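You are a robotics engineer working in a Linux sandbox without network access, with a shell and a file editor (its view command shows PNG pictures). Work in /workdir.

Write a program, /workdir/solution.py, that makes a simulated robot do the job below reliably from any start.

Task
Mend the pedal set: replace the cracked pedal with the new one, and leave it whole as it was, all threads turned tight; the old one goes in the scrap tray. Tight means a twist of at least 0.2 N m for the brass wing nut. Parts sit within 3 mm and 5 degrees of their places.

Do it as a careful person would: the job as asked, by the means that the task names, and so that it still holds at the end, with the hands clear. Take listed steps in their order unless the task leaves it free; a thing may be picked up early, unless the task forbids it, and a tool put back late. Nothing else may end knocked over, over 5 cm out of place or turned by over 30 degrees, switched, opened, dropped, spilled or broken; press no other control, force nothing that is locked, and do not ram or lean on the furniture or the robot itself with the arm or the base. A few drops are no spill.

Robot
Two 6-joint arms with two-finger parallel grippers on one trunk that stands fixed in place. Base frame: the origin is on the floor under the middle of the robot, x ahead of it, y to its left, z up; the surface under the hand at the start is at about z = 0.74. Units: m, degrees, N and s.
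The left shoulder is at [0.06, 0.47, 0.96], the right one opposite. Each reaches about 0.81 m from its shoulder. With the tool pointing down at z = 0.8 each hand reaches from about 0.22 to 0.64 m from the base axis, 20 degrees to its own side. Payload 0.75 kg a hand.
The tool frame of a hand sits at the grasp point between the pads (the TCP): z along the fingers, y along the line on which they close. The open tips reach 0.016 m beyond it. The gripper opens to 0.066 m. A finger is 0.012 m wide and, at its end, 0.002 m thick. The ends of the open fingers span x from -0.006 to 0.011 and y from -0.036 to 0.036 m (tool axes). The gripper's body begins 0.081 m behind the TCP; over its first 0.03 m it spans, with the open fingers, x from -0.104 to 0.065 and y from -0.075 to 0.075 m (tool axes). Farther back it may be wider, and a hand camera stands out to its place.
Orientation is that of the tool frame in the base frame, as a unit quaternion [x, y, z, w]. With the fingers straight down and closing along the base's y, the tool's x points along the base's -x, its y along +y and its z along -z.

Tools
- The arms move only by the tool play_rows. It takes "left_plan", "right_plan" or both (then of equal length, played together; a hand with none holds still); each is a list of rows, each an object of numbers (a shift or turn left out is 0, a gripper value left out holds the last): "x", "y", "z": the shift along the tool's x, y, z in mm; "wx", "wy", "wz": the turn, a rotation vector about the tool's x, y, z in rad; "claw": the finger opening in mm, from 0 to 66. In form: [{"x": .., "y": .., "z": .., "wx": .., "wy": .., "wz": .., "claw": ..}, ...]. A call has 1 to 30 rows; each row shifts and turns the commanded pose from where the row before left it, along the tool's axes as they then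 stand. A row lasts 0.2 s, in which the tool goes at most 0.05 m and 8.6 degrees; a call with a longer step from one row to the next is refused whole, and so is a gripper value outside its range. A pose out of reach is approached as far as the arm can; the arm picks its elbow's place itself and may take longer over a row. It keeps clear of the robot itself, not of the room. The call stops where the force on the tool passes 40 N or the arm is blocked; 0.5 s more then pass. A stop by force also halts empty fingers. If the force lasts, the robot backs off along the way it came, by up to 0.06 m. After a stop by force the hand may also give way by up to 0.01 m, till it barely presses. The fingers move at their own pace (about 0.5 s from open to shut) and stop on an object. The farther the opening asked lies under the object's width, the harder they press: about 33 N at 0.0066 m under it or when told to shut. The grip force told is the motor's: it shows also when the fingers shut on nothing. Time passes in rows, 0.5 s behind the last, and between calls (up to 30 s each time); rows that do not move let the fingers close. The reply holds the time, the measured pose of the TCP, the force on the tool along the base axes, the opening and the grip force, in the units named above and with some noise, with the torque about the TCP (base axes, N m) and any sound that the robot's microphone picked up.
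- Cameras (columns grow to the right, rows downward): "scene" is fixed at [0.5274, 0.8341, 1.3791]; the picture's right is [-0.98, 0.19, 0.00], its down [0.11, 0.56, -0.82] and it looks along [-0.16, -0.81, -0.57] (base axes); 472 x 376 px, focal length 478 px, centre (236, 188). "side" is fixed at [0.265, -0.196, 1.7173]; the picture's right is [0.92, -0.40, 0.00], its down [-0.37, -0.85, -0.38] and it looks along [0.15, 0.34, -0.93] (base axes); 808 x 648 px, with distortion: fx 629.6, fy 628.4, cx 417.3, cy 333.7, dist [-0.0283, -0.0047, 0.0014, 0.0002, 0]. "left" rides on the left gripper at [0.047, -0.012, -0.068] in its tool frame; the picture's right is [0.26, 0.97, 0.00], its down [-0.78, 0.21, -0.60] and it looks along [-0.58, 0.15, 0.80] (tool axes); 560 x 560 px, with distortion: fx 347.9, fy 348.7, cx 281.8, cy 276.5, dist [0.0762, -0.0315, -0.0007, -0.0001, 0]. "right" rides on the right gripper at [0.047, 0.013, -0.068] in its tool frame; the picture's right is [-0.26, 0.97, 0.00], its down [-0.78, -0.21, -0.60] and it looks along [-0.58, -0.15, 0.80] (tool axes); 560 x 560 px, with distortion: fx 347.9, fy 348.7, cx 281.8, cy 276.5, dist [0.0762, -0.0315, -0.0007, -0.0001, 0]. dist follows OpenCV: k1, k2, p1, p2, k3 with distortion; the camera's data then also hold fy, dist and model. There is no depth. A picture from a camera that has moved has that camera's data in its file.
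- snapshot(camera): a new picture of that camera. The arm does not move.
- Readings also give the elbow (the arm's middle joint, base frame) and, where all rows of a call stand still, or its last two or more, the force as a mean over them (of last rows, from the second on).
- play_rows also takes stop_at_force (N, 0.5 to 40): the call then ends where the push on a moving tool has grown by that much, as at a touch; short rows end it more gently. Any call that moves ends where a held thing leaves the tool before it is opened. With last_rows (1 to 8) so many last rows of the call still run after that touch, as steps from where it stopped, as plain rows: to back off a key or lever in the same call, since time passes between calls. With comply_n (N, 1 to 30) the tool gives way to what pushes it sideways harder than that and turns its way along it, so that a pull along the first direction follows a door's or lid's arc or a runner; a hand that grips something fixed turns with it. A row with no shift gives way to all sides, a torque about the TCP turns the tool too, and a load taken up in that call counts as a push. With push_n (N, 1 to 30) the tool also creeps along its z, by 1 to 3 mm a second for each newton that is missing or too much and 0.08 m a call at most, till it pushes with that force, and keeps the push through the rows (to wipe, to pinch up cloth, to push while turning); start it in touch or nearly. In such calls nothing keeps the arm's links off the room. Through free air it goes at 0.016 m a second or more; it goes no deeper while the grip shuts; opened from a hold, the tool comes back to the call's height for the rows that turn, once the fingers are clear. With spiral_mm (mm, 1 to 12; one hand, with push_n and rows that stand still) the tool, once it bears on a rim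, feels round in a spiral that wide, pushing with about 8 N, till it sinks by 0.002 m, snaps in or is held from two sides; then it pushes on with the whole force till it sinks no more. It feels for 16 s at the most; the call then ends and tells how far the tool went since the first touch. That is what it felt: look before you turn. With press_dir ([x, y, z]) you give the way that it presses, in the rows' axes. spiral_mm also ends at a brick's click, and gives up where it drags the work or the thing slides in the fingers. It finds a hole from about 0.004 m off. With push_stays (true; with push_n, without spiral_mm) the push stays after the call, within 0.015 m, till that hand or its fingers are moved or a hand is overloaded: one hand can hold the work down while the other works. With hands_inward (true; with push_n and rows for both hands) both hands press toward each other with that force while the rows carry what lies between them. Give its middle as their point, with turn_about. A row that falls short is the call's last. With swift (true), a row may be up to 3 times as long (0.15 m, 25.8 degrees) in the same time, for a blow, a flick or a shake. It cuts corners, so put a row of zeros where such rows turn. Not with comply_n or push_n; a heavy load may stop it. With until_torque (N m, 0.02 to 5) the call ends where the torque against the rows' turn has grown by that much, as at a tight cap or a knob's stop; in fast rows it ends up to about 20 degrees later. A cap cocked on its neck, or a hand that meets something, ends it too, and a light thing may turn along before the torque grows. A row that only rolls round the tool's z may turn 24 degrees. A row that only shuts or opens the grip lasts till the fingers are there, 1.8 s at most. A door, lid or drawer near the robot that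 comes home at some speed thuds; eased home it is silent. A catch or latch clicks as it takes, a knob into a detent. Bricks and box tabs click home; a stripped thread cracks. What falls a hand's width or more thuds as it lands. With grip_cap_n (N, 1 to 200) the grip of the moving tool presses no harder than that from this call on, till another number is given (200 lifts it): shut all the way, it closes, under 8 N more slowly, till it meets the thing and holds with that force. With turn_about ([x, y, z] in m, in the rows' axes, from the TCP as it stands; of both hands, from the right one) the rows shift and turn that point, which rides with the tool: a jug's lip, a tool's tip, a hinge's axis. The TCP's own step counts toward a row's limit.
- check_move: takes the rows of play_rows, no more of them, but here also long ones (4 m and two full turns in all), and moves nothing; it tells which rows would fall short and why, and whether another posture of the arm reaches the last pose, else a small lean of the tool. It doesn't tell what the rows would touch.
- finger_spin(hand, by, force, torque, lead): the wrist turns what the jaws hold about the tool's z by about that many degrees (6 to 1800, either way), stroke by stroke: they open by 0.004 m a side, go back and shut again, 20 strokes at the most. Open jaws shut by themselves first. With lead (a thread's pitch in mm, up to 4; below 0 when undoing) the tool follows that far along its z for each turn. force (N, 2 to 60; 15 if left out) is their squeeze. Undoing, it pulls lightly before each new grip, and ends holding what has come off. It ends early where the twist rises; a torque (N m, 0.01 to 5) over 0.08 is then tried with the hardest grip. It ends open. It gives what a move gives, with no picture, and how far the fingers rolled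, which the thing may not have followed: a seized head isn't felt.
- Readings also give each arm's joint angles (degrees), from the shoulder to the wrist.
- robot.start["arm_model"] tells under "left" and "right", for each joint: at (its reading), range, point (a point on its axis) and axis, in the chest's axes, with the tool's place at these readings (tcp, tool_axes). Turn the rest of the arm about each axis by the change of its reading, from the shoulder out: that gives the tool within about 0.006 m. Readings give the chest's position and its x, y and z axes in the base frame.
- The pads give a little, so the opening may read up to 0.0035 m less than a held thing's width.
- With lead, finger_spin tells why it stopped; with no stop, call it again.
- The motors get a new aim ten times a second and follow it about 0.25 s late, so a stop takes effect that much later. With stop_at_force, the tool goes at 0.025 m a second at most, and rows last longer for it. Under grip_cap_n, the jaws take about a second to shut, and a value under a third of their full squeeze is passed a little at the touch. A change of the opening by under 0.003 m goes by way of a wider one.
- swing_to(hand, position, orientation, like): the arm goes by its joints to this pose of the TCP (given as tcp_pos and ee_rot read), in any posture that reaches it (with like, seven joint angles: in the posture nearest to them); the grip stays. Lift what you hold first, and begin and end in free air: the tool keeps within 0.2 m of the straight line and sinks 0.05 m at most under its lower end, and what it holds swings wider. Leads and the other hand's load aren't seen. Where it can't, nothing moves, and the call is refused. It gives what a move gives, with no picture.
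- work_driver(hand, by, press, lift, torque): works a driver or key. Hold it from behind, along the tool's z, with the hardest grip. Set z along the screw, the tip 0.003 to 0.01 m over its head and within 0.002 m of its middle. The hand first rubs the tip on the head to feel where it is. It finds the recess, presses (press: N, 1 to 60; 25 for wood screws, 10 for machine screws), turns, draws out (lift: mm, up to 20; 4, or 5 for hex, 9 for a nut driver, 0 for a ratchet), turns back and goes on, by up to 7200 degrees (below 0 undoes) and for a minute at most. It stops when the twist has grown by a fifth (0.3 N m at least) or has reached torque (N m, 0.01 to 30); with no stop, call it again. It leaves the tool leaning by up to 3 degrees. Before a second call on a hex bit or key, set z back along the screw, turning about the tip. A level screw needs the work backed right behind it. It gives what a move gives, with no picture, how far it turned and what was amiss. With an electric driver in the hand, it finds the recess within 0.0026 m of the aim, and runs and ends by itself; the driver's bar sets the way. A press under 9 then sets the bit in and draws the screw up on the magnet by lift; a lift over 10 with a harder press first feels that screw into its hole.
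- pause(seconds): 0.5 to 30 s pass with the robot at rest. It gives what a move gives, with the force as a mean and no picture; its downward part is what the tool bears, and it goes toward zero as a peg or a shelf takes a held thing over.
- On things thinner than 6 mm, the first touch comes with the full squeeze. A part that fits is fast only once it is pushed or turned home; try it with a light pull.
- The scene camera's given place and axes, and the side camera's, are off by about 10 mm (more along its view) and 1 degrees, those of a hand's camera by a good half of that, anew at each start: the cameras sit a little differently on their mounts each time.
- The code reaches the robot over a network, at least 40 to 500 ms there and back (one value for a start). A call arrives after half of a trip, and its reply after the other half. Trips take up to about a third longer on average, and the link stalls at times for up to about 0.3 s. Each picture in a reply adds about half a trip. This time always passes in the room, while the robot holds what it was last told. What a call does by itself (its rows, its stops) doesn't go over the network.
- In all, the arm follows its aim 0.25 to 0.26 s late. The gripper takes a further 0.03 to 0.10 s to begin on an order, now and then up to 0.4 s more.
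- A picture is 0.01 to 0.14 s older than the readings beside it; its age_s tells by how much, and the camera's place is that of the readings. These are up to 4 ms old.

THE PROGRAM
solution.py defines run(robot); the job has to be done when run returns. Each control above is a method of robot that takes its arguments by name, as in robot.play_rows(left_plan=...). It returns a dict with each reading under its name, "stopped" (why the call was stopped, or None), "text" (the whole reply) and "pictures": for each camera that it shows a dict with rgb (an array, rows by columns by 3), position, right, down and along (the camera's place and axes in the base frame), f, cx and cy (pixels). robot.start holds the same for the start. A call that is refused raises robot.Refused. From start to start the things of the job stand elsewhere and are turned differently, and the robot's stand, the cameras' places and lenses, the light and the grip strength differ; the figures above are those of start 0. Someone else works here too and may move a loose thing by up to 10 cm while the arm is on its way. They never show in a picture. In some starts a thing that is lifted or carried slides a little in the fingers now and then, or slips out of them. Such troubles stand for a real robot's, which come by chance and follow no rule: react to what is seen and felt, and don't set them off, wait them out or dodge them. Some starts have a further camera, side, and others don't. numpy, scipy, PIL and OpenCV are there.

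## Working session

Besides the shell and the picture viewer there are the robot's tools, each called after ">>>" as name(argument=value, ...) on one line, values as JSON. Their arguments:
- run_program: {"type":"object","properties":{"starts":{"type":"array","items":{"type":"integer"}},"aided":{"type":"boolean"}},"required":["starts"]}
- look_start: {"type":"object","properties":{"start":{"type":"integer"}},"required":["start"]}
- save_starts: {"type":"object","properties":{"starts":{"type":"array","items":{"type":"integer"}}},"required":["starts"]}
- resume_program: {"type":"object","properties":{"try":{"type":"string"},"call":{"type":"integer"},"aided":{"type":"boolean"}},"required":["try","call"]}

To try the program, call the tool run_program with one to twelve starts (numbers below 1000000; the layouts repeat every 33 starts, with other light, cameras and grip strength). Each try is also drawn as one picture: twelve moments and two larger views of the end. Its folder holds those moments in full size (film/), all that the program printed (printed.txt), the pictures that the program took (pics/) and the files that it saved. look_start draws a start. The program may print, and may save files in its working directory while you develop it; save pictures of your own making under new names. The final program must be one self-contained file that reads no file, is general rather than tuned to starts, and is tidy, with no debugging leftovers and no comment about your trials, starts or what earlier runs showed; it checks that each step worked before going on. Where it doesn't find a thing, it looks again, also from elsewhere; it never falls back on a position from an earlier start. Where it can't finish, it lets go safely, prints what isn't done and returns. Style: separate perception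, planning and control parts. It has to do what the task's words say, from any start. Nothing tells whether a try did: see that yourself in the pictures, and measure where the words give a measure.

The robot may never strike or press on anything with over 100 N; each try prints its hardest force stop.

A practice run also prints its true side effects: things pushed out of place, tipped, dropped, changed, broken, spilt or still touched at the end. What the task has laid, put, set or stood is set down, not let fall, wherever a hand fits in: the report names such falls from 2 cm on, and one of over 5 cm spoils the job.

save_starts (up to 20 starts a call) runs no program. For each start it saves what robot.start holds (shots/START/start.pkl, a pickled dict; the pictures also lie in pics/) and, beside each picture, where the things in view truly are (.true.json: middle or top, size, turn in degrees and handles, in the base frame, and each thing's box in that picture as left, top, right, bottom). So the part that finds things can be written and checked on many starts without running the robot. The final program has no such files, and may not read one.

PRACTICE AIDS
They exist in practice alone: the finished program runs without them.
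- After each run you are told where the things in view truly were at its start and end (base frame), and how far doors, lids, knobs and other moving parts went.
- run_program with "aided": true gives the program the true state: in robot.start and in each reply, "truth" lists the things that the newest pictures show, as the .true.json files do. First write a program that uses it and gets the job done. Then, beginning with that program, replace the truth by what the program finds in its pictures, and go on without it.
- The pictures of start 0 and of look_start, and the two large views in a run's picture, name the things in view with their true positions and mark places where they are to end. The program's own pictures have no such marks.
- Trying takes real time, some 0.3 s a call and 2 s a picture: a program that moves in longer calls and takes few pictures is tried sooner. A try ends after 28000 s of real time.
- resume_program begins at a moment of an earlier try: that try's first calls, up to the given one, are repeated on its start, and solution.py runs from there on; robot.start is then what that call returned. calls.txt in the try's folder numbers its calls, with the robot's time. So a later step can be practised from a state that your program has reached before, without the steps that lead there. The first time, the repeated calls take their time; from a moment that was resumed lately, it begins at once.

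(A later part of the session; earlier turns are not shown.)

```bash
cd /workdir && cat src/a_geometry.py src/b_vision.py src/c_models.py
```

```text
# ======================================================================================
# Geometry
# ======================================================================================

UP = np.array([0.0, 0.0, 1.0])
DOWN_AXES = np.diag([-1.0, 1.0, -1.0])
rad = np.radians


def unit(v):
    v = np.asarray(v, float)
    return v / np.maximum(np.linalg.norm(v, axis=-1, keepdims=True), 1e-12)


def norm(v):
    return float(np.linalg.norm(v))


def wrap(angle, period=2 * np.pi):
    return (angle + period / 2) % period - period / 2


def rotation(vector):
    return cv2.Rodrigues(np.asarray(vector, float))[0]


def rotvec(R):
    return Rotation.from_matrix(R).as_rotvec()


def frame(R=None, p=(0, 0, 0)):
    T = np.eye(4)
    T[:3, 3] = p
    if R is not None:
        T[:3, :3] = R
    return T


def shift(x=0.0, y=0.0, z=0.0):
    return frame(None, (x, y, z))


def level(x, y, z, yaw):
    """The frame of a thing that stands upright."""
    return frame(rotation([0, 0, yaw]), (x, y, z))


def downward(p, yaw=0.0, pitch=0.0):
    """A tool pose with the fingers down; a positive pitch leans the wrist toward `yaw`."""
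    return frame(rotation([0, 0, yaw]) @ rotation([0, pitch, 0]) @ DOWN_AXES, p)


def raised(T, by):
    return shift(z=by) @ T


def twist(v):
    return frame(rotation(v[3:6]), v[:3])


def untwist(T):
    return np.r_[T[:3, 3], rotvec(T[:3, :3])]


def inv(T):
    return frame(T[:3, :3].T, -T[:3, :3].T @ T[:3, 3])


def apply(T, points):
    return np.asarray(points, float) @ T[:3, :3].T + T[:3, 3]


def yaw_of(T):
    return float(np.arctan2(T[1, 0], T[0, 0]))


def tilt_of(T):
    return float(np.arccos(np.clip(T[2, 2], -1, 1)))


def blend(A, B, t):
    """The pose a share `t` of the way from A to B."""
    turn = rotvec(A[:3, :3].T @ B[:3, :3])
    return frame(A[:3, :3] @ rotation(turn * t), A[:3, 3] + t * (B[:3, 3] - A[:3, 3]))


class Chain:
    """Kinematics of one arm, from the model in robot.start."""

    JOINTS = [0, 1, 3, 4, 5, 6]

    def __init__(self, model, chest):
        pick = self.JOINTS
        self.axes = unit(np.array(model["axis"])[pick]) @ chest[:3, :3].T
        self.points = apply(chest, np.array(model["point"])[pick])
        self.zero = rad(model["at"])[pick]
        self.limits = rad(model["range"])[pick]
        axes = Rotation.from_matrix(np.array(model["tool_axes"]).T).as_matrix()
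        self.tool = chest @ frame(axes, model["tcp"])
        self.shoulder = self.points[1]
        self.span = norm(self.points[2] - self.points[1]) + norm(self.points[4] - self.points[2])
        self.hand_length = norm(self.tool[:3, 3] - self.points[4])
        self.roll_sense = np.sign(self.axes[5] @ self.tool[:3, 2])

    def forward(self, q, jacobian=False):
        T, axes, points = np.eye(4), [], []
        for axis, point, angle in zip(self.axes, self.points, q - self.zero):
            axes.append(T[:3, :3] @ axis)
            points.append(T[:3, :3] @ point + T[:3, 3])
            R = rotation(axis * angle)
            T = T @ frame(R, point - R @ point)
        T = T @ self.tool
        if not jacobian:
            return T
        return T, np.vstack([np.cross(axes, T[:3, 3] - points).T, np.array(axes).T])

    def inverse(self, T, q):
        """The joint angles for T that are reached from `q`."""
        q = q.copy()
        for _ in range(40):
            F, J = self.forward(q, True)
            error = np.r_[T[:3, 3] - F[:3, 3], rotvec(T[:3, :3] @ F[:3, :3].T)]
            if abs(error).max() < 2e-6:
                break
            step = np.linalg.solve(J.T @ J + 1e-7 * np.eye(6), J.T @ error)
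            q += step / max(1.0, abs(step).max() / 0.5)
            q[2] = max(q[2], 0.02)
        return q

    def roll_to(self, q, T):
        """`q` with the last joint turned so that the tool's x is nearest to that of T."""
        return q + np.eye(6)[5] * self.roll_sense * yaw_of(inv(self.forward(q)) @ T)

    def stretch(self, T):
        """The distance from the shoulder to the wrist, less the most it can be."""
        return norm(apply(T, [0, 0, -self.hand_length]) - self.shoulder) - self.span

    def within_reach(self, T):
        """The pose, drawn toward the shoulder as far as need be."""
        way = unit(apply(T, [0, 0, -self.hand_length]) - self.shoulder)
        return shift(*(-way * max(0.0, self.stretch(T) + 0.002))) @ T


# ======================================================================================
# Perception: pictures, outline models and fitting one to the other
# ======================================================================================

BRIGHTER = unit([1, 1, 1])
BLUER = unit([-1, 0, 1])
LESS_GOLDEN = unit([-1, -0.2, 0.55])
REDDER = unit([2, -1, -1])
ANY = np.zeros(3)


def sample(image, uv):
    """The image at real-valued pixel places of any array shape."""
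    uv = np.asarray(uv, np.float32)
    flat = uv.reshape(-1, 2)
    count = len(flat)
    grid = np.concatenate([flat, np.zeros((1024 - count % 1024, 2), np.float32)])
    values = cv2.remap(image, grid.reshape(-1, 1024, 2), None, cv2.INTER_LINEAR,
                       borderMode=cv2.BORDER_REPLICATE)
    return values.reshape((-1,) + image.shape[2:])[:count].reshape(uv.shape[:-1] + image.shape[2:])


class View:
    """One picture with its lens and its camera's pose (camera to base)."""

    def __init__(self, picture):
        self.rgb = picture["rgb"]
        self.focal = np.array([picture["f"], picture.get("fy", picture["f"])])
        self.centre = np.array([picture["cx"], picture["cy"]])
        self.dist = np.array(picture.get("dist", np.zeros(5)), float)
        axes = np.stack([picture["right"], picture["down"], picture["along"]], 1)
        self.pose = frame(Rotation.from_matrix(axes).as_matrix(), picture["position"])
        self.image = cv2.GaussianBlur(self.rgb.astype(np.float32), (0, 0), 0.7)
        self.clear()

    def clear(self):
        self.free = np.zeros(self.rgb.shape[:2], np.float32)
        self.free[3:-3, 3:-3] = 1

    def pixels(self, points):
        """Pixel places of points in camera axes."""
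        z = np.maximum(points[..., 2], 1e-3)
        x, y = points[..., 0] / z, points[..., 1] / z
        k1, k2, p1, p2, k3 = self.dist
        r2 = np.minimum(x * x + y * y, 2.0)
        gain = 1 + r2 * (k1 + r2 * (k2 + r2 * k3))
        bent = np.stack([x * gain + 2 * p1 * x * y + p2 * (r2 + 2 * x * x),
                         y * gain + p1 * (r2 + 2 * y * y) + 2 * p2 * x * y], -1)
        return bent * self.focal + self.centre

    def project(self, points):
        return self.pixels(apply(inv(self.pose), points))

    def hide(self, outline, margin=4):
        """Leave the inside of a pixel polygon out of all further measuring."""
        mask = np.zeros(self.free.shape, np.uint8)
        cv2.fillPoly(mask, [np.clip(outline, -5000, 5000).astype(np.int32)], 1)
        self.free *= 1 - cv2.dilate(mask, np.ones((2 * margin + 1,) * 2, np.uint8))

    def edges(self, uv, normal, reach, contrast, count=3):
        """The strongest edges along each normal: their offsets in pixels, and the trust in them."""
        steps = np.arange(-reach - 2.5, reach + 2.51, 0.5)
        line = uv[:, None] + steps[None, :, None] * normal[:, None]
        side = np.c_[-normal[:, 1], normal[:, 0]][:, None]
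        profile = sum(sample(self.image, line + k * side) for k in (-1.2, 0, 1.2)) / 3
        slope = np.linalg.norm(profile[:, 2:] - profile[:, :-2], axis=2)
        before, at, after = slope[:, 1:-3], slope[:, 2:-2], slope[:, 3:-1]
        change = np.log((profile[:, 6:] + 10) / (profile[:, :-6] + 10))
        strength = np.where(contrast.any(1)[:, None], (change * contrast[:, None]).sum(2),
                            np.linalg.norm(change, axis=2) * 0.6)
        strength = strength * ((at > before) & (at >= after))
        offset = steps[3:-3] + 0.25 * (before - after) / np.minimum(before - 2 * at + after, -1e-6)
        best = np.argsort(-strength, 1)[:, :count]
        strength = np.take_along_axis(strength, best, 1)
        rank = np.where(contrast.any(1)[:, None], strength / np.maximum(strength[:, :1], 0.01), 1)
        trust = np.clip(strength / 0.25, 0, 1) * (strength > 0.045) * rank
        return np.take_along_axis(offset, best, 1), trust


class Shape:
    """Points on the edges of a thing, with the two faces that meet at each, and its solids.

    An edge is used where it is an outline (one face seen), a `crease` also where both are
    seen. `contrast` tells how the colour changes from the inside out, if that is known.
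    """

    def __init__(self):
        self.table = np.zeros((0, 18))
        self.solids = []

    @property
    def points(self):
        return self.table[:, :3]

    @property
    def corners(self):
        """The eight corners of each solid."""
        picks = np.array(list(np.ndindex(2, 2, 2)))
        return np.array([solid[picks, [0, 1, 2]] for solid in self.solids])

    def keep(self, which):
        self.table = self.table[which]

    def add(self, points, tangent, face_a, face_b, bevel=0.0, crease=False, contrast=ANY,
            weight=1.0):
        count = len(points)
        columns = [np.broadcast_to(v, (count, 3))
                   for v in (points, unit(tangent), unit(face_a), unit(face_b), contrast)]
        extra = np.broadcast_to([bevel, crease, weight], (count, 3))
        self.table = np.vstack([self.table, np.hstack(columns + [extra])])

    def line(self, start, end, face_a, face_b, step=0.005, **kind):
        start, end = np.array(start, float), np.array(end, float)
        count = max(1, int(round(norm(end - start) / step)))
        points = start + ((np.arange(count) + 0.5) / count)[:, None] * (end - start)
        self.add(points, end - start, face_a, face_b, **kind)

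    def prism(self, outline, low, high, parts="tb", **kind):
        """Top (t), upright (s) and bottom (b) edges over an anticlockwise outline."""
        outline = np.array(outline, float)
        along = unit(np.roll(outline, -1, 0) - outline)
        faces = np.c_[along[:, 1], -along[:, 0], np.zeros(len(outline))]
        for i, (a, b) in enumerate(zip(outline, np.roll(outline, -1, 0))):
            if "t" in parts:
                self.line([*a, high], [*b, high], faces[i], UP, **kind)
            if "b" in parts:
                self.line([*a, low], [*b, low], faces[i], -UP, **kind)
            if "s" in parts:
                self.line([*a, low], [*a, high], faces[i - 1], faces[i], **kind)

    def box(self, low, high, parts="tsb", **kind):
        (x0, y0, z0), (x1, y1, z1) = low, high
        self.prism([(x0, y0), (x1, y0), (x1, y1), (x0, y1)], z0, z1, parts, **kind)
        self.solids.append(np.array([low, high], float))

    def ring(self, centre, radius, count, hole=False, face=UP, **kind):
        angle = np.arange(count) * 2 * np.pi / count
        out = np.c_[np.cos(angle), np.sin(angle), np.zeros(count)]
        self.add(np.array(centre) + radius * out, np.cross(UP, out), face, -out if hole else out,
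                 **kind)

    def include(self, other, T=np.eye(4)):
        """Take in another shape, shifted or turned by right angles."""
        table = other.table.copy()
        table[:, :12] = (table[:, :12].reshape(-1, 4, 3) @ T[:3, :3].T).reshape(-1, 12)
        table[:, :3] += T[:3, 3]
        self.table = np.vstack([self.table, table])
        self.solids += [np.sort(apply(T, solid), 0) for solid in other.solids]
        return self

    def hidden(self, points, eye):
        """Which of the points lie behind one of the solids."""
        if not self.solids or not len(points):
            return np.zeros(len(points), bool)
        low, high = np.array(self.solids).transpose(1, 0, 2)[:, :, None]
        ray = unit(eye - points)
        ray = np.where(abs(ray) < 1e-9, 1e-9, ray)
        a, b = (low + 0.0006 - points) / ray, (high - 0.0006 - points) / ray
        near, far = np.minimum(a, b).max(2), np.maximum(a, b).min(2)
        return ((near < far) & (far > 0.002) & (near < norm(eye - points[0]))).any(0)

    def outline(self, view, to_camera):
        """The edge points that the view shows: points, pixels, outward normals, table rows."""
        eye = inv(to_camera)[:3, 3]
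        t = self.table
        ray = unit(eye - t[:, :3])
        a, b = (ray * t[:, 6:9]).sum(1), (ray * t[:, 9:12]).sum(1)
        rim = a * b < 0
        keep = rim | ((t[:, 16] > 0) & (a > 0))
        t, ray, rim = t[keep], ray[keep], rim[keep]
        corner = t[:, 6:9] + t[:, 9:12]
        out = unit(np.cross(t[:, 3:6], ray))
        lean = np.where(rim, (out * corner).sum(1), (out * t[:, 9:12]).sum(1))
        out *= np.where(lean < 0, -1, 1)[:, None]
        points = t[:, :3] + t[:, 15:16] * (np.where(rim[:, None], out, unit(corner)) - corner)
        in_camera = apply(to_camera, points)
        uv = view.pixels(in_camera)
        along = unit(view.pixels(apply(to_camera, points + 1e-4 * t[:, 3:6])) - uv)
        normal = np.c_[along[:, 1], -along[:, 0]]
        outward = view.pixels(apply(to_camera, points + 1e-4 * out)) - uv
        normal *= np.where((outward * normal).sum(1) < 0, -1, 1)[:, None]
        seen = (sample(view.free, uv) > 0.9) & (in_camera[:, 2] > 0.02)
        seen[seen] = ~self.hidden(t[seen, :3], eye)
        return points[seen], uv[seen], normal[seen], t[seen]


class Fit(NamedTuple):
    x: np.ndarray         # the fitted numbers
    share: float          # how much of the outline in sight lies on an edge
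    count: int            # how many points do
    spread: np.ndarray    # standard deviation of each number
    shares: list          # the share in each view
    placings: list        # the shape's frame in each view's camera axes


def refine(views, shape, place, start, prior, reaches=(10, 6, 4, 2.5, 2), mean=None,
           jitter=(0.0003, 0.0012)):
    """Fit numbers x so that the shape, placed by place(x, view) in camera axes, lies on edges.

    `prior` is the standard deviation of x about `mean`; each view may also be off by `jitter`.
    """
    size = len(start)
    x = np.r_[start, np.zeros(6 * len(views))]
    centre = np.r_[start if mean is None else mean, np.zeros(6 * len(views))]
    stiffness = 1 / np.r_[prior, np.tile(np.repeat(jitter, 3), len(views))] ** 2

    def placed(values, k):
        return twist(values[size + 6 * k:size + 6 * k + 6]) @ place(values[:size], views[k])

    for reach in reaches:
        found = []
        for k, view in enumerate(views):
            points, uv, normal, rows = shape.outline(view, placed(x, k))
            offset, strength = view.edges(uv, normal, reach, rows[:, 12:15])
            T = place(x[:size], view)
            chain = np.stack([untwist(place(x[:size] + 1e-6 * e, view) @ inv(T)) / 1e-6
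                              for e in np.eye(size)], 1)
            found.append((points, uv, normal, offset, strength, rows[:, 17], chain))
        for scale in (reach / 2, reach / 3, reach / 4, reach / 5):
            H, g, hits = np.diag(stiffness), stiffness * (centre - x), []
            for k, (points, uv, normal, offset, strength, weight, chain) in enumerate(found):
                P = apply(placed(x, k), points)
                gap = offset - ((views[k].pixels(P) - uv) * normal).sum(1)[:, None]
                score = strength / (1 + (gap / scale) ** 2)
                pick = np.arange(len(P)), score.argmax(1)
                gap, w = gap[pick], score[pick] * weight / max(scale, 0.6) ** 2
                hits.append((abs(gap) < 1.2) & (strength[pick] > 0))
                slope = normal * views[k].focal / P[:, 2:]
                slope = np.c_[slope, -(slope * P[:, :2]).sum(1) / P[:, 2]]
                J6 = np.c_[slope, np.cross(P, slope)]
                J = np.c_[J6 @ chain, J6]
                columns = np.r_[np.arange(size), size + 6 * k + np.arange(6)]
                H[np.ix_(columns, columns)] += J.T @ (J * w[:, None])
                g[columns] += J.T @ (w * gap)
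            x = x + np.linalg.solve(H, g)
    every = np.concatenate(hits)
    return Fit(x[:size], float(every.sum() / max(len(every), 1)), int(every.sum()),
               np.sqrt(np.diag(np.linalg.inv(H)))[:size],
               [float(h.sum() / max(len(h), 1)) for h in hits],
               [placed(x, k) for k in range(len(views))])


# ======================================================================================
# Perception: what the things look like
# ======================================================================================

# A finger's outline against the picture, as (x, distance out from the pad, z) in tool axes:
# across the tip, back along the pad's far side, and back along the near outer side.
FINGER_EDGES = np.array([[[0.0069, 0.0001, 0.0166], [-0.0041, 0.0001, 0.0163]],
                         [[-0.0022, 0.0001, 0.0158], [-0.0254, 0.0065, -0.0482]],
                         [[0.0080, 0.0025, 0.0158], [0.0175, 0.0225, -0.0312]]])
FINGER_TIP, OPEN = 0.016, 0.066
BENCH = 0.74

# The pedal set in its own frame: x to the player's right, y to the back, z up from the bench.
HALF_LENGTH, HALF_WIDTH = 0.125, 0.0675
PEDAL_SEAT, BAR_SEAT, RIM_TOP, COVER_TOP = 0.029, 0.044, 0.056, 0.072
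STUD_TOP, HANDLE_TOP = 0.086, 0.0944
STUD_X, PIVOT_Y = 0.092, 0.018
SLOTS = (-0.06, 0.0, 0.06)
TRAY_FLOOR = 0.004


def camera_mount(hand):
    """Where a hand's camera is meant to sit (camera to tool)."""
    side = 1 if hand == "right" else -1
    along = unit([-0.5770, -0.1526 * side, 0.8023])
    right = unit([-0.1526 * side, 0.5770, 0])
    return frame(np.stack([right, np.cross(along, right), along], 1),
                 [0.0474, 0.0125 * side, -0.0675])


def finger_edges(width, side):
    edges = FINGER_EDGES.copy()
    edges[..., 1] = side * (edges[..., 1] + width / 2)
    return edges


def finger_shape(width):
    shape = Shape()
    for side in (-1, 1):
        tip, far, near = finger_edges(width, side)
        inward = np.array([0, -side, 0])
        for edge, out, first, last, count in ((tip, inward, 0.15, 0.85, 6),
                                              (far, inward, 0.04, 1.0, 24),
                                              (near, np.array([1, 0, 0]), 0.04, 1.0, 20)):
            points = edge[0] + np.linspace(first, last, count)[:, None] * (edge[1] - edge[0])
            facing = unit([0.047, 0, -0.068] - points)
            shape.add(points, edge[1] - edge[0], facing, out, crease=True,
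                      contrast=BRIGHTER)
    return shape


def circle(radius, count):
    angle = np.arange(count) * 2 * np.pi / count
    return radius * np.c_[np.cos(angle), np.sin(angle)]


def nut_shape():
    radius, height, thickness = 0.0065, 0.0098, 0.0014
    shape = Shape()
    shape.ring([0, 0, height], radius, 20, bevel=0.0005, crease=True)
    shape.ring([0, 0, 0], radius, 20, face=-UP, bevel=0.0005)
    shape.ring([0, 0, height], 0.0034, 12, hole=True, crease=True, contrast=-BRIGHTER)
    shape.prism(circle(radius, 20), 0, height, "s", step=0.002)
    shape.box([-0.0055, -0.0055, 0], [0.0055, 0.0055, height], "")
    wing = Shape()
    wing.prism([(0.006, 0.003), (0.0118, 0.005), (0.0183, 0.0126), (0.0187, 0.017),
                (0.015, 0.0193), (0.010, 0.018), (0.0055, height)], -thickness, thickness,
               "tsb", step=0.002)
    wing.keep(wing.points[:, 0] > 0.0072)
    wing.box([0.006, 0.007, -thickness], [0.0175, 0.0175, thickness], "")
    for yaw in (0, np.pi):
        shape.include(wing, level(0, 0, 0, yaw) @ frame(rotation([np.pi / 2, 0, 0])))
    return shape


def pad_solids(bend):
    """A pedal's foot pad, bent to the right (1), to the left (-1) or straight (0)."""
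    shape = Shape()
    for middle, half, front, back in ((0.003, 0.0095, -0.102, -0.082), (0.008, 0.014, -0.122, -0.102),
                                      (0.0135, 0.0165, -0.14, -0.122), (0.016, 0.013, -0.152, -0.14)):
        shape.box([bend * middle - half, front, 0], [bend * middle + half, back, 0.0064], "")
    return shape


def pedal_shape():
    """The right-hand pedal; x = 0 runs along its shank, y is that of the housing."""
    shape = Shape()
    shape.box([-0.008, -0.082, 0], [0.008, 0.0933, 0.0125], "tb", bevel=0.0005,
              contrast=LESS_GOLDEN)
    shape.keep(shape.points[:, 1] > -0.081)
    shape.ring([0, 0.0822, 0.0205], 0.0067, 16, bevel=0.0005)
    shape.box([-0.005, 0.077, 0.0125], [0.005, 0.087, 0.0205], "")
    pad = Shape()
    pad.prism([(-0.0073, -0.0823), (-0.0061, -0.121), (-0.0021, -0.1373), (0.0033, -0.1485),
               (0.0097, -0.1532), (0.0215, -0.1532), (0.030, -0.147), (0.0317, -0.1387),
               (0.0275, -0.1222), (0.0074, -0.0823)], 0, 0.0064, bevel=0.001, step=0.004,
              contrast=LESS_GOLDEN)
    pad.keep(pad.points[:, 1] < -0.1)
    pad.include(pad_solids(1))
    pin = Shape()
    pin.prism(circle(0.0025, 12), 0.009, 0.019, "ts", step=0.002)
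    pin.box([-0.002, -0.002, 0.008], [0.002, 0.002, 0.0185], "")
    for side in (-1, 1):
        shape.include(pin, frame(rotation([0, side * np.pi / 2, 0]), [0, PIVOT_Y, 0.006]))
    return shape.include(pad)


def bar_shape():
    shape = Shape()
    shape.box([-0.106, -0.012, 0], [0.106, 0.012, 0.012], bevel=0.0003, contrast=-BRIGHTER,
              step=0.004)
    for x in (-STUD_X, STUD_X):
        shape.ring([x, 0, 0.012], 0.0033, 12, hole=True, crease=True, contrast=-BRIGHTER)
    return shape


def cover_shape(contrast=ANY):
    top, handle = COVER_TOP - RIM_TOP, HANDLE_TOP - RIM_TOP
    shape = Shape()
    shape.box([-HALF_LENGTH, -HALF_WIDTH, 0], [HALF_LENGTH, HALF_WIDTH, top], "tb",
              bevel=0.0025, contrast=contrast, step=0.006)
    shape.box([-0.0462, -0.021, top], [0.0462, 0.021, handle], "")
    for side in (-1, 1):
        shape.ring([side * 0.026, 0, handle], 0.0109, 24, hole=True, crease=True,
                   contrast=-BRIGHTER)
        shape.ring([side * STUD_X, PIVOT_Y, top], 0.0035, 12, hole=True, crease=True,
                   contrast=-BRIGHTER)
    return shape


def tray_shape():
    shape = Shape()
    for z, length, width, face in ((0.0254, 0.1507, 0.0478, UP), (0.004, 0.15, 0.0476, -UP)):
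        for side in (-1, 1):
            shape.line([-0.138, side * width, z], [0.138, side * width, z], [0, side, 0], face,
                       step=0.008, contrast=-REDDER, bevel=0.001)
            shape.line([side * length, -0.035, z], [side * length, 0.035, z], [side, 0, 0], face,
                       contrast=-REDDER, bevel=0.001)
    shape.box([-0.15, -0.0475, 0.004], [0.15, 0.0475, 0.0254], "")
    return shape


def housing_shape(cover=True, bar=True, empty_slot=None):
    """The housing with the parts that are in it."""
    shape = Shape()
    shape.prism([(-HALF_LENGTH, -HALF_WIDTH), (HALF_LENGTH, -HALF_WIDTH),
                 (HALF_LENGTH, HALF_WIDTH), (-HALF_LENGTH, HALF_WIDTH)], 0.0003, RIM_TOP, "sb",
                bevel=0.001, contrast=BLUER, step=0.006)
    for x in set(SLOTS) - {empty_slot}:
        shape.box([x - 0.008, -0.082, PEDAL_SEAT], [x + 0.008, 0.0933, 0.0425], "")
        shape.include(pad_solids(np.sign(x)), shift(x, 0, PEDAL_SEAT))
    for x in (-STUD_X, STUD_X):
        shape.box([x - 0.0025, PIVOT_Y - 0.0025, BAR_SEAT], [x + 0.0025, PIVOT_Y + 0.0025, STUD_TOP],
                  "")
    if cover:
        shape.box([-HALF_LENGTH, -HALF_WIDTH, 0], [HALF_LENGTH, HALF_WIDTH, RIM_TOP], "")
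        lid = cover_shape(BLUER)
        lid.keep((lid.points[:, 2] > 0.001) & (abs(abs(lid.points[:, 0]) - STUD_X)
                                               + abs(lid.points[:, 1] - PIVOT_Y) > 0.008))
        return shape.include(lid, shift(z=RIM_TOP))
    return shape.include(open_top_shape()).include(bar_shape() if bar else Shape(),
                                                   shift(0, PIVOT_Y, BAR_SEAT))


def open_top_shape():
    """The slotted walls and the bearing blocks, as they show with the cover off."""
    def between_slots(end, gap):
        cuts = [-end] + [x + side * gap for x in SLOTS for side in (-1, 1)] + [end]
        return zip(cuts[::2], cuts[1::2])

    shape = Shape()
    for left, right in between_slots(HALF_LENGTH, 0.0097):
        for front, back in ((-HALF_WIDTH, -0.05), (0.0525, HALF_WIDTH)):
            shape.box([left, front, 0], [right, back, RIM_TOP], "t", crease=True, bevel=0.0005)
    for left, right in ((-HALF_LENGTH, -0.11), (0.11, HALF_LENGTH)):
        shape.box([left, -0.05, 0], [right, 0.0525, RIM_TOP], "t", crease=True, bevel=0.0005)
    x, y = abs(shape.points[:, :2]).T
    shape.keep((x < 0.111) | (x > HALF_LENGTH - 0.001) | (y > HALF_WIDTH - 0.001))
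    for left, right in between_slots(0.1066, 0.0087):
        shape.box([left, 0.006, 0], [right, 0.03, 0.0435], "t", crease=True, contrast=-BRIGHTER,
                  step=0.004)
    shape.box([-HALF_LENGTH, -HALF_WIDTH, 0], [HALF_LENGTH, HALF_WIDTH, 0.012], "")
    return shape


@dataclass(eq=False)
class Kind:
    """A kind of loose thing, and how the fingers hold it."""
    shape: Shape
    period: float                   # the turn after which it is the same
    grip: np.ndarray = None         # the tool's pose in its frame
    width: float = 0.0              # the opening while it is held
    opening: float = 0.0            # the opening to come at it with


NUT = Kind(nut_shape(), np.pi, downward([0, 0, 0.0205]), 0.0122, 0.03)
PEDAL = Kind(pedal_shape(), 2 * np.pi, downward([0, -0.02, 0.018], -np.pi / 2), 0.0156, 0.036)
BAR = Kind(bar_shape(), np.pi, downward([0, 0, 0.0185]), 0.0232, 0.044)
COVER = Kind(cover_shape(), 2 * np.pi, downward([0, 0, 0.036]), 0.0418, OPEN)
HOUSING = Kind(housing_shape(), 2 * np.pi, shift(z=RIM_TOP) @ COVER.grip, 0.0418, OPEN)
TRAY = Kind(tray_shape(), np.pi)

# The nut's hub is an octagon, whose flats lie this far from the plane of the wings.
FLATS = rad(22.5)
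```

```bash
cd /workdir && cat src/d_finding.py src/e_hand_eye.py src/g_scene.py
```

```text
# ======================================================================================
# Perception: finding things on the bench and in the hand
# ======================================================================================

# The stretch of bench in front of the robot: least and greatest x and y.
ZONE = np.array([[0.255, -0.46], [0.66, 0.50]])
# How far a view's pose may be off (m, rad) with the joints' offsets known, and without.
STEADY, SHAKY = (0.0003, 0.0012), (0.006, 0.03)
HALF_TURN = level(0, 0, 0, np.pi)


def upright(pose):
    return level(*pose[:2, 3], BENCH, yaw_of(pose))


def apart(A, B):
    """How far two poses of a thing differ over the bench, a hand's width from its middle."""
    ends = [[-0.09, 0, 0], [0.09, 0, 0]]
    return float(np.linalg.norm((apply(A, ends) - apply(B, ends))[:, :2], axis=1).max())


def plane_grid(low, high, cell, z):
    xs, ys = (np.arange(a, b, cell) for a, b in zip(low, high))
    return np.stack(np.meshgrid(xs, ys, [z], indexing="ij"), -1)[:, :, 0]


def bench_likeness(view):
    """For each pixel: 1 where the grey-blue bench shows, -1 where a thing does, 0 if unseen."""
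    log = np.log(view.image + 10)
    warmth, light = log[..., 0] - log[..., 2], log.mean(2)
    uv = view.project(plane_grid(*ZONE, 0.006, BENCH).reshape(-1, 3))
    uv = uv[(sample(view.free, uv) > 0.9) & (abs(sample(light, uv) - 4.75) < 0.8)]
    if len(uv) < 20:
        return np.zeros_like(view.free)
    warmths, lights = sample(warmth, uv), sample(light, uv)
    bench = warmths < np.percentile(warmths, 12) + 0.06
    warmth, light = warmth - np.median(warmths[bench]), light - np.median(lights[bench])
    likeness = np.minimum.reduce([(0.15 - warmth) / 0.05, (0.42 - light) / 0.08,
                                  (light + 1.0) / 0.15])
    return (np.clip(likeness, -1, 1) * view.free).astype(np.float32)


def seen_from_above(view, image, grid):
    ahead = apply(inv(view.pose), grid)[..., 2] > 0.03
    return sample(image, view.project(grid)) * ahead


def fill_hulls(mask, hulls, value=1):
    """Fill the convex hull of each set of (row, column) places."""
    for points in hulls:
        hull = cv2.convexHull(np.round(points[:, ::-1] * 16).astype(np.int32))
        cv2.fillConvexPoly(mask, hull, value, cv2.LINE_8, 4)
    return mask


def silhouette_matches(view, likeness, shape, guess, radius, yaws, count):
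    """Poses near the guess in which the shape covers things and has bench all round it."""
    corners = shape.corners
    extent = np.linalg.norm(corners[..., :2], axis=2).max()
    cell = float(np.clip(extent / 50, 0.001, 0.003))
    height = guess[2, 3] + corners[..., 2].max() * 0.45
    half = int((extent + corners[..., 2].max()) / cell) + 6
    steps = np.ceil(np.broadcast_to(radius, 2) / cell).astype(int)
    low = guess[:2, 3] - (steps + half) * cell
    grid = plane_grid(low, guess[:2, 3] + (steps + half + 0.5) * cell, cell, height)
    picture, eye = seen_from_above(view, likeness, grid).astype(np.float32), view.pose[:3, 3]
    scores = []
    for yaw in yaws:
        points = apply(level(*guess[:3, 3], yaw), corners) - eye
        points = eye[:2] + points[..., :2] * (height - eye[2]) / np.minimum(points[..., 2:], -0.01)
        inside = fill_hulls(np.zeros((2 * half + 1,) * 2, np.uint8),
                            (points - guess[:2, 3]) / cell + half)
        ring = cv2.dilate(inside, np.ones((9, 9), np.uint8)) - inside
        kernel = (ring / max(ring.sum(), 1) - inside / max(inside.sum(), 1)) / 2
        scores.append(cv2.matchTemplate(picture, kernel.astype(np.float32), cv2.TM_CCORR))
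    scores = np.array(scores)
    offsets = (np.moveaxis(np.indices(scores.shape[1:]), 0, -1) - steps) * cell
    scores -= 0.03 * np.linalg.norm(offsets / radius, axis=2)
    matches = []
    for _ in range(count):
        k, i, j = np.unravel_index(scores.argmax(), scores.shape)
        if scores[k, i, j] < 0.15:
            break
        matches.append(level(*(guess[:2, 3] + offsets[i, j]), guess[2, 3], yaws[k]))
        near = np.linalg.norm(offsets - offsets[i, j], axis=2) < extent / 2
        scores[(abs(wrap(yaws - yaws[k])) < rad(35))[:, None, None] & near] = -1
    return matches


def track(views, shape, guess, reaches=(12, 8, 5, 3, 2), jitter=STEADY, leeway=0.01):
    """The pose of an upright thing that is within a few millimetres of the guess."""
    def standing(x):
        return guess @ level(x[0], x[1], 0, x[2])

    fit = refine(views, shape, lambda x, view: inv(view.pose) @ standing(x), np.zeros(3),
                 [leeway, leeway, leeway * 20], reaches, jitter=jitter)
    return standing(fit.x), fit


def agreement(view, likeness, shape, placing):
    """How well the shape covers things and has bench round it, and how much of it is in sight."""
    corners = apply(placing, shape.corners)
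    corners = corners[corners[..., 2].min(1) > 0.02]
    border = 140
    hulls = np.clip(view.pixels(corners)[..., ::-1], -2000, 2000) + border
    likeness = np.pad(likeness, border)
    inside = fill_hulls(np.zeros(likeness.shape, np.uint8), hulls)
    width = int(np.clip(0.008 * view.focal[0] / norm(placing[:3, 3]), 4, 20))
    ring = cv2.dilate(inside, np.ones((2 * width + 1,) * 2, np.uint8)) - inside
    inside, ring = likeness[inside > 0], likeness[ring > 0]
    known = np.count_nonzero(inside)
    score = ring.sum() / max(np.count_nonzero(ring), 1) - inside.sum() / max(known, 1)
    return score / 2, known / max(len(inside), 1)


class Sighting(NamedTuple):
    pose: np.ndarray      # the thing's frame in the base frame
    placing: np.ndarray   # the same in camera axes
    whole: float          # how much of it is in sight


def find(view, kind, guess=None, radius=0.13, turn=np.pi, jitter=STEADY, twins=()):
    """Where a thing stands on the bench, near the guess and not where a twin does, or None."""
    if guess is None:
        guess, radius = level(*ZONE.mean(0), BENCH, 0), (ZONE[1] - ZONE[0]) / 2
    likeness = bench_likeness(view)
    turn = min(turn, kind.period / 2)
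    yaws = yaw_of(guess) + np.arange(-turn, turn, rad(4))
    poses = silhouette_matches(view, likeness, kind.shape, guess, radius, yaws, 4)
    best, found = 0.0, None
    for pose in poses:
        yaws = yaw_of(pose) + rad(np.arange(-6, 6.1, 1.5))
        for pose in silhouette_matches(view, likeness, kind.shape, pose, 0.025, yaws, 1):
            pose, fit = track([view], kind.shape, pose, jitter=jitter)
            score, whole = agreement(view, likeness, kind.shape, fit.placings[0])
            merit = score + 0.5 * fit.share + 0.2 * whole
            if DEBUG > 2: print('   cand %.2f whole %.2f share %.2f n %d' % (score, whole, fit.share, fit.count), pose[:2, 3] * 1e3, '%.0f' % np.degrees(yaw_of(pose)))
            sure = score > 0.55 and fit.share > max(0.4, 1.2 - score) and fit.count >= 35
            if sure and merit > best and all(norm((pose - T)[:2, 3]) > 0.015 for T in twins):
                best, found = merit, Sighting(pose, fit.placings[0], whole)
    return found


def right_way_round(views, housing):
    """The housing's pose, or that turned by half, whichever has the pedals where they show."""
    maps = [bench_likeness(view) for view in views]
    return max((housing, housing @ HALF_TURN), key=lambda pose: sum(
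        agreement(view, likeness, HOUSING.shape, inv(view.pose) @ pose)[0]
        for view, likeness in zip(views, maps)))


def tarnished_slot(views, housing):
    """The slot whose pedal has lost its shine: that is the cracked one."""
    def shine(slot):
        pad = [[slot + np.sign(slot) * 0.012, y, PEDAL_SEAT + 0.0064] for y in (-0.12, -0.135)]
        values = [0.0]
        for view in views:
            uv = view.project(apply(housing, pad))
            eye = apply(inv(housing), view.pose[:3, 3])
            if sample(view.free, uv).min() > 0.9 and not HOUSING.shape.hidden(np.array(pad), eye).any():
                values.append(sample(view.image[..., 0], uv).mean())
        return max(values) or np.inf

    return min(SLOTS, key=shine)


def find_held(view, kind, expected):
    """The frame of a held thing in tool axes: much as expected, unless it has clearly slid."""
    def fit_from(x, z, pitch, spin, leeway):
        start = twist(np.array([x, 0, z, 0, rad(pitch), 0])) @ expected @ level(0, 0, 0, rad(spin))

        def held(v):
            return twist(np.r_[v[:5], 0]) @ start @ level(0, 0, 0, v[5])

        prior = [leeway, 0.0002, 0.003, 0.004, 15 * leeway, 0.2 if kind is NUT else 0.005]
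        fit = refine([view], kind.shape, lambda v, view: inv(view.mount) @ held(v), np.zeros(6),
                     prior, (10, 6, 4, 2.5, 2), jitter=(0.0002, 0.003))
        return held(fit.x), fit

    def best(starts, leeway):
        spins = (0, -22, 22) if kind is NUT else (0,)
        return max((fit_from(*start, spin, leeway) for start in starts for spin in spins),
                   key=lambda found: found[1].share * min(found[1].count, 40))

    firm, fit = best([(0, 0, 0)], 0.001 if kind is NUT else 0.0003)
    slid, other = best([(0, 0, 0), *product((-0.006, 0.006), (0, 0.005), (-6, 0, 6))], 0.003)
    if DEBUG: print('  held firm %.2f %d' % (fit.share, fit.count), untwist(firm @ inv(expected)) * 1e3, 'slid %.2f %d' % (other.share, other.count), untwist(slid @ inv(expected)) * 1e3, 'SLID' * (other.share > fit.share + 0.15))
    return slid if other.share > max(fit.share + 0.15, 0.6) else firm


def find_dragged(view, kind, expected):
    """The pose of a thing that stands on the bench and may have twisted in the fingers."""
    pose, fit = max((track([view], kind.shape, upright(expected) @ level(0, 0, 0, rad(turn)))
                     for turn in (0, -4, 4, -8, 8)), key=lambda found: found[1].count)
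    if DEBUG: print('  dragged %.2f %d' % (fit.share, fit.count), untwist(inv(expected) @ pose) * 1e3)
    return raised(pose, expected[2, 3] - BENCH) if fit.share > 0.6 and fit.count > 25 else expected


def is_below(view, kind, pose):
    """Whether the little that shows past a held thing agrees with a red thing at that pose."""
    log = np.log(view.image + 10)
    red = (log[..., 0] - log[..., 1:].max(2) > 0.4) & (view.free > 0)
    corners = apply(inv(view.pose) @ pose, kind.shape.corners)
    corners[..., 2] = np.maximum(corners[..., 2], 0.02)
    inside = fill_hulls(np.zeros(red.shape, np.uint8), view.pixels(corners)[..., ::-1]) * view.free > 0
    if DEBUG: print('  below', (red & inside).sum() / max((red | inside).sum(), 1), inside.sum())
    return (red & inside).sum() >= 0.6 * (red | inside).sum()


def hide_held(view, kind, held):
    for corners in apply(inv(view.mount) @ held, kind.shape.corners):
        view.hide(cv2.convexHull(view.pixels(corners).astype(np.float32))[:, 0], 6)


class BenchMap:
    """Which cells of the zone are known to hold nothing but the things of the job."""

    CELL = 0.004

    def __init__(self):
        self.grid = plane_grid(*ZONE, self.CELL, BENCH)
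        self.bare = np.zeros(self.grid.shape[:2], bool)

    def footprint(self, things):
        mask = np.zeros(self.bare.shape, np.uint8)
        for shape, pose in things:
            fill_hulls(mask, (apply(pose, shape.corners)[..., :2] - ZONE[0]) / self.CELL)
        return mask

    def note(self, view):
        self.bare |= seen_from_above(view, bench_likeness(view), self.grid) > 0.5

    def claim(self, shape, pose):
        """Take it that there is bench under a thing and closely round it."""
        self.bare |= cv2.dilate(self.footprint([(shape, pose)]), np.ones((11, 11), np.uint8)) > 0

    def distance_from(self, things):
        return cv2.distanceTransform(1 - self.footprint(things), cv2.DIST_L2, 5) * self.CELL

    def room(self, things, edge=True):
        """How far each cell is from the things, from all else, and from the zone's edge."""
        _, labels, stats, _ = cv2.connectedComponentsWithStats((~self.bare).astype(np.uint8))
        stain = stats[:, cv2.CC_STAT_AREA] * self.CELL ** 2 < 0.0005
        free = (self.bare | stain[labels]) & (self.footprint(things) == 0)
        free = np.pad(free, 1, constant_values=not edge).astype(np.uint8)
        return cv2.distanceTransform(free, cv2.DIST_L2, 5)[1:-1, 1:-1] * self.CELL


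# ======================================================================================
# Perception: finding the cameras on the hands, and the joints' true zero
# ======================================================================================


def find_mount(hand, views, width):
    """Where the hand's camera truly sits (camera to tool), from the open fingers' outline."""
    meant, shape = camera_mount(hand), finger_shape(width)
    for view in views:
        view.clear()
    points, _, normal, _ = shape.outline(views[0], inv(meant))
    steps = np.arange(-0.02, 0.0201, 0.001)
    moves = np.stack(np.meshgrid(steps, steps, steps[::2]), -1).reshape(-1, 3)
    uv = views[0].pixels(apply(inv(meant), points)[None] - moves[:, None])
    bright = np.mean([np.log(view.image.max(2) + 8) for view in views], 0)
    bright = cv2.GaussianBlur(bright, (0, 0), 2.5)
    inside = sample(views[0].free, uv)
    step = np.clip(sample(bright, uv + 5 * normal) - sample(bright, uv - 5 * normal), -0.3, 0.6)
    score = (step * inside).sum(1) / np.maximum(inside.sum(1), 60)

    def mount(x):
        return meant @ twist(x)

    fit = refine(views, shape, lambda x, view: inv(mount(x)),
                 np.r_[moves[score.argmax()], 0, 0, 0], [0.007] * 3 + [0.007] * 3,
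                 mean=np.zeros(6), jitter=(1e-6, 1e-6))
    return mount(fit.x), fit


def hide_fingers(view, mount, width):
    for side in (-1, 1):
        _, far, near = finger_edges(width, side)
        t = np.linspace(0, 1, 12)[:, None]
        far = view.pixels(apply(inv(mount), far[0] + 1.1 * t * (far[1] - far[0])))
        near = view.pixels(apply(inv(mount), near[0] + 1.5 * t * (near[1] - near[0])))
        border = [[2500 * side, near[-1, 1]], [2500 * side, 3000], [far[-1, 0], 3000]]
        view.hide(np.vstack([far[::-1], near, border]))


# How far each joint may be from its reading; the first one only turns the arm's whole world.
OFFSET_SPREAD = rad([0.01, 0.4, 0.5, 1.5, 1.5, 2.5])


def find_offsets(chain, mount, known, views, kind, guess):
    """The joints' offsets from their readings, from views of one thing on the bench, or None."""
    def standing(x):
        return level(x[6], x[7], BENCH, x[8])

    def place(x, view):
        return inv(chain.forward(view.joints + x[:6]) @ mount) @ standing(x)

    def misfit(x):
        return np.concatenate([(x[:6] - known) / OFFSET_SPREAD]
                              + [untwist(inv(seen.placing) @ place(x, view))
                                 / np.repeat([0.002, 0.012], 3) for view, seen in sightings])

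    sightings = [(view, find(view, kind, guess, 0.06, rad(16), SHAKY)) for view in views]
    sightings = [(view, seen) for view, seen in sightings if seen]
    if len(sightings) < 4:
        return None
    mean = np.r_[known, guess[:2, 3], yaw_of(guess)]
    start = least_squares(misfit, mean, loss="soft_l1", x_scale=0.01).x
    fit = refine(views, kind.shape, place, start, np.r_[OFFSET_SPREAD, 1, 1, 1],
                 (10, 7, 5, 3, 2), mean=mean)
    if DEBUG: print('  offsets', len(sightings), np.degrees(start[:6]), np.degrees(fit.x[:6]), np.degrees(fit.spread[:6]), np.array(fit.shares))
    return (fit.x[:6], standing(fit.x)) if min(fit.shares) > 0.6 else None


def first_joint_offsets(chains, poses):
    """The turns of the two arms' first joints that make them agree on a thing's pose, or None."""
    point, spread = poses[0][:3, 3], np.array([0.0015, 0.0015, 0.012])
    effects = [np.r_[np.cross(chain.axes[0], point - chain.points[0])[:2], chain.axes[0][2]]
               for chain in chains]
    A = np.c_[effects[0], -effects[1]] / spread[:, None]
    b = np.r_[(poses[1] - poses[0])[:2, 3], yaw_of(inv(poses[0]) @ poses[1])] / spread
    turns = np.linalg.solve(A.T @ A + np.eye(2) / rad(0.8) ** 2, A.T @ b)
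    if DEBUG: print('  first joints', np.degrees(turns), b, A @ turns - b)
    return turns if norm(A @ turns - b) < 3 and abs(turns).max() < rad(3) else None


# ======================================================================================
# Perception: what is known of the scene
# ======================================================================================

KINDS = {"housing": HOUSING, "tray": TRAY, "cover": COVER, "bar": BAR, "left nut": NUT,
         "right nut": NUT, "old pedal": PEDAL, "new pedal": PEDAL}


class Scene:
    """Where the things lie, and which parts are in the housing."""

    def __init__(self):
        self.bench = BenchMap()
        self.poses = {}
        self.seated = {"left nut", "right nut", "cover", "bar", "old pedal"}
        self.askew = {}                 # a seated part's frame in that of its place
        self.slot = SLOTS[-1]

    def seat(self, name):
        """The place of a part in the housing's frame."""
        if KINDS[name] is PEDAL:
            return shift(self.slot, 0, PEDAL_SEAT)
        return {"left nut": shift(-STUD_X, PIVOT_Y, COVER_TOP),
                "right nut": shift(STUD_X, PIVOT_Y, COVER_TOP),
                "cover": shift(0, 0, RIM_TOP), "bar": shift(0, PIVOT_Y, BAR_SEAT)}[name]

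    def place(self, name):
        return self.poses["housing"] @ self.seat(name)

    def pose(self, name):
        if name in self.seated:
            return self.place(name) @ self.askew.get(name, np.eye(4))
        return self.poses[name]

    def twins(self, name):
        return [pose for other, pose in self.poses.items()
                if other != name and KINDS[other] is KINDS[name]]

    def forget(self, name):
        self.poses.pop(name, None)
        self.askew.pop(name, None)
        self.seated.discard(name)

    def kind(self, name):
        if name != "housing":
            return KINDS[name]
        empty = None if self.seated & {"old pedal", "new pedal"} else self.slot
        return replace(HOUSING, shape=housing_shape("cover" in self.seated, "bar" in self.seated,
                                                    empty))

    def things(self, *but):
        return [(self.kind(name).shape, pose) for name, pose in self.poses.items()
                if name not in but]
```

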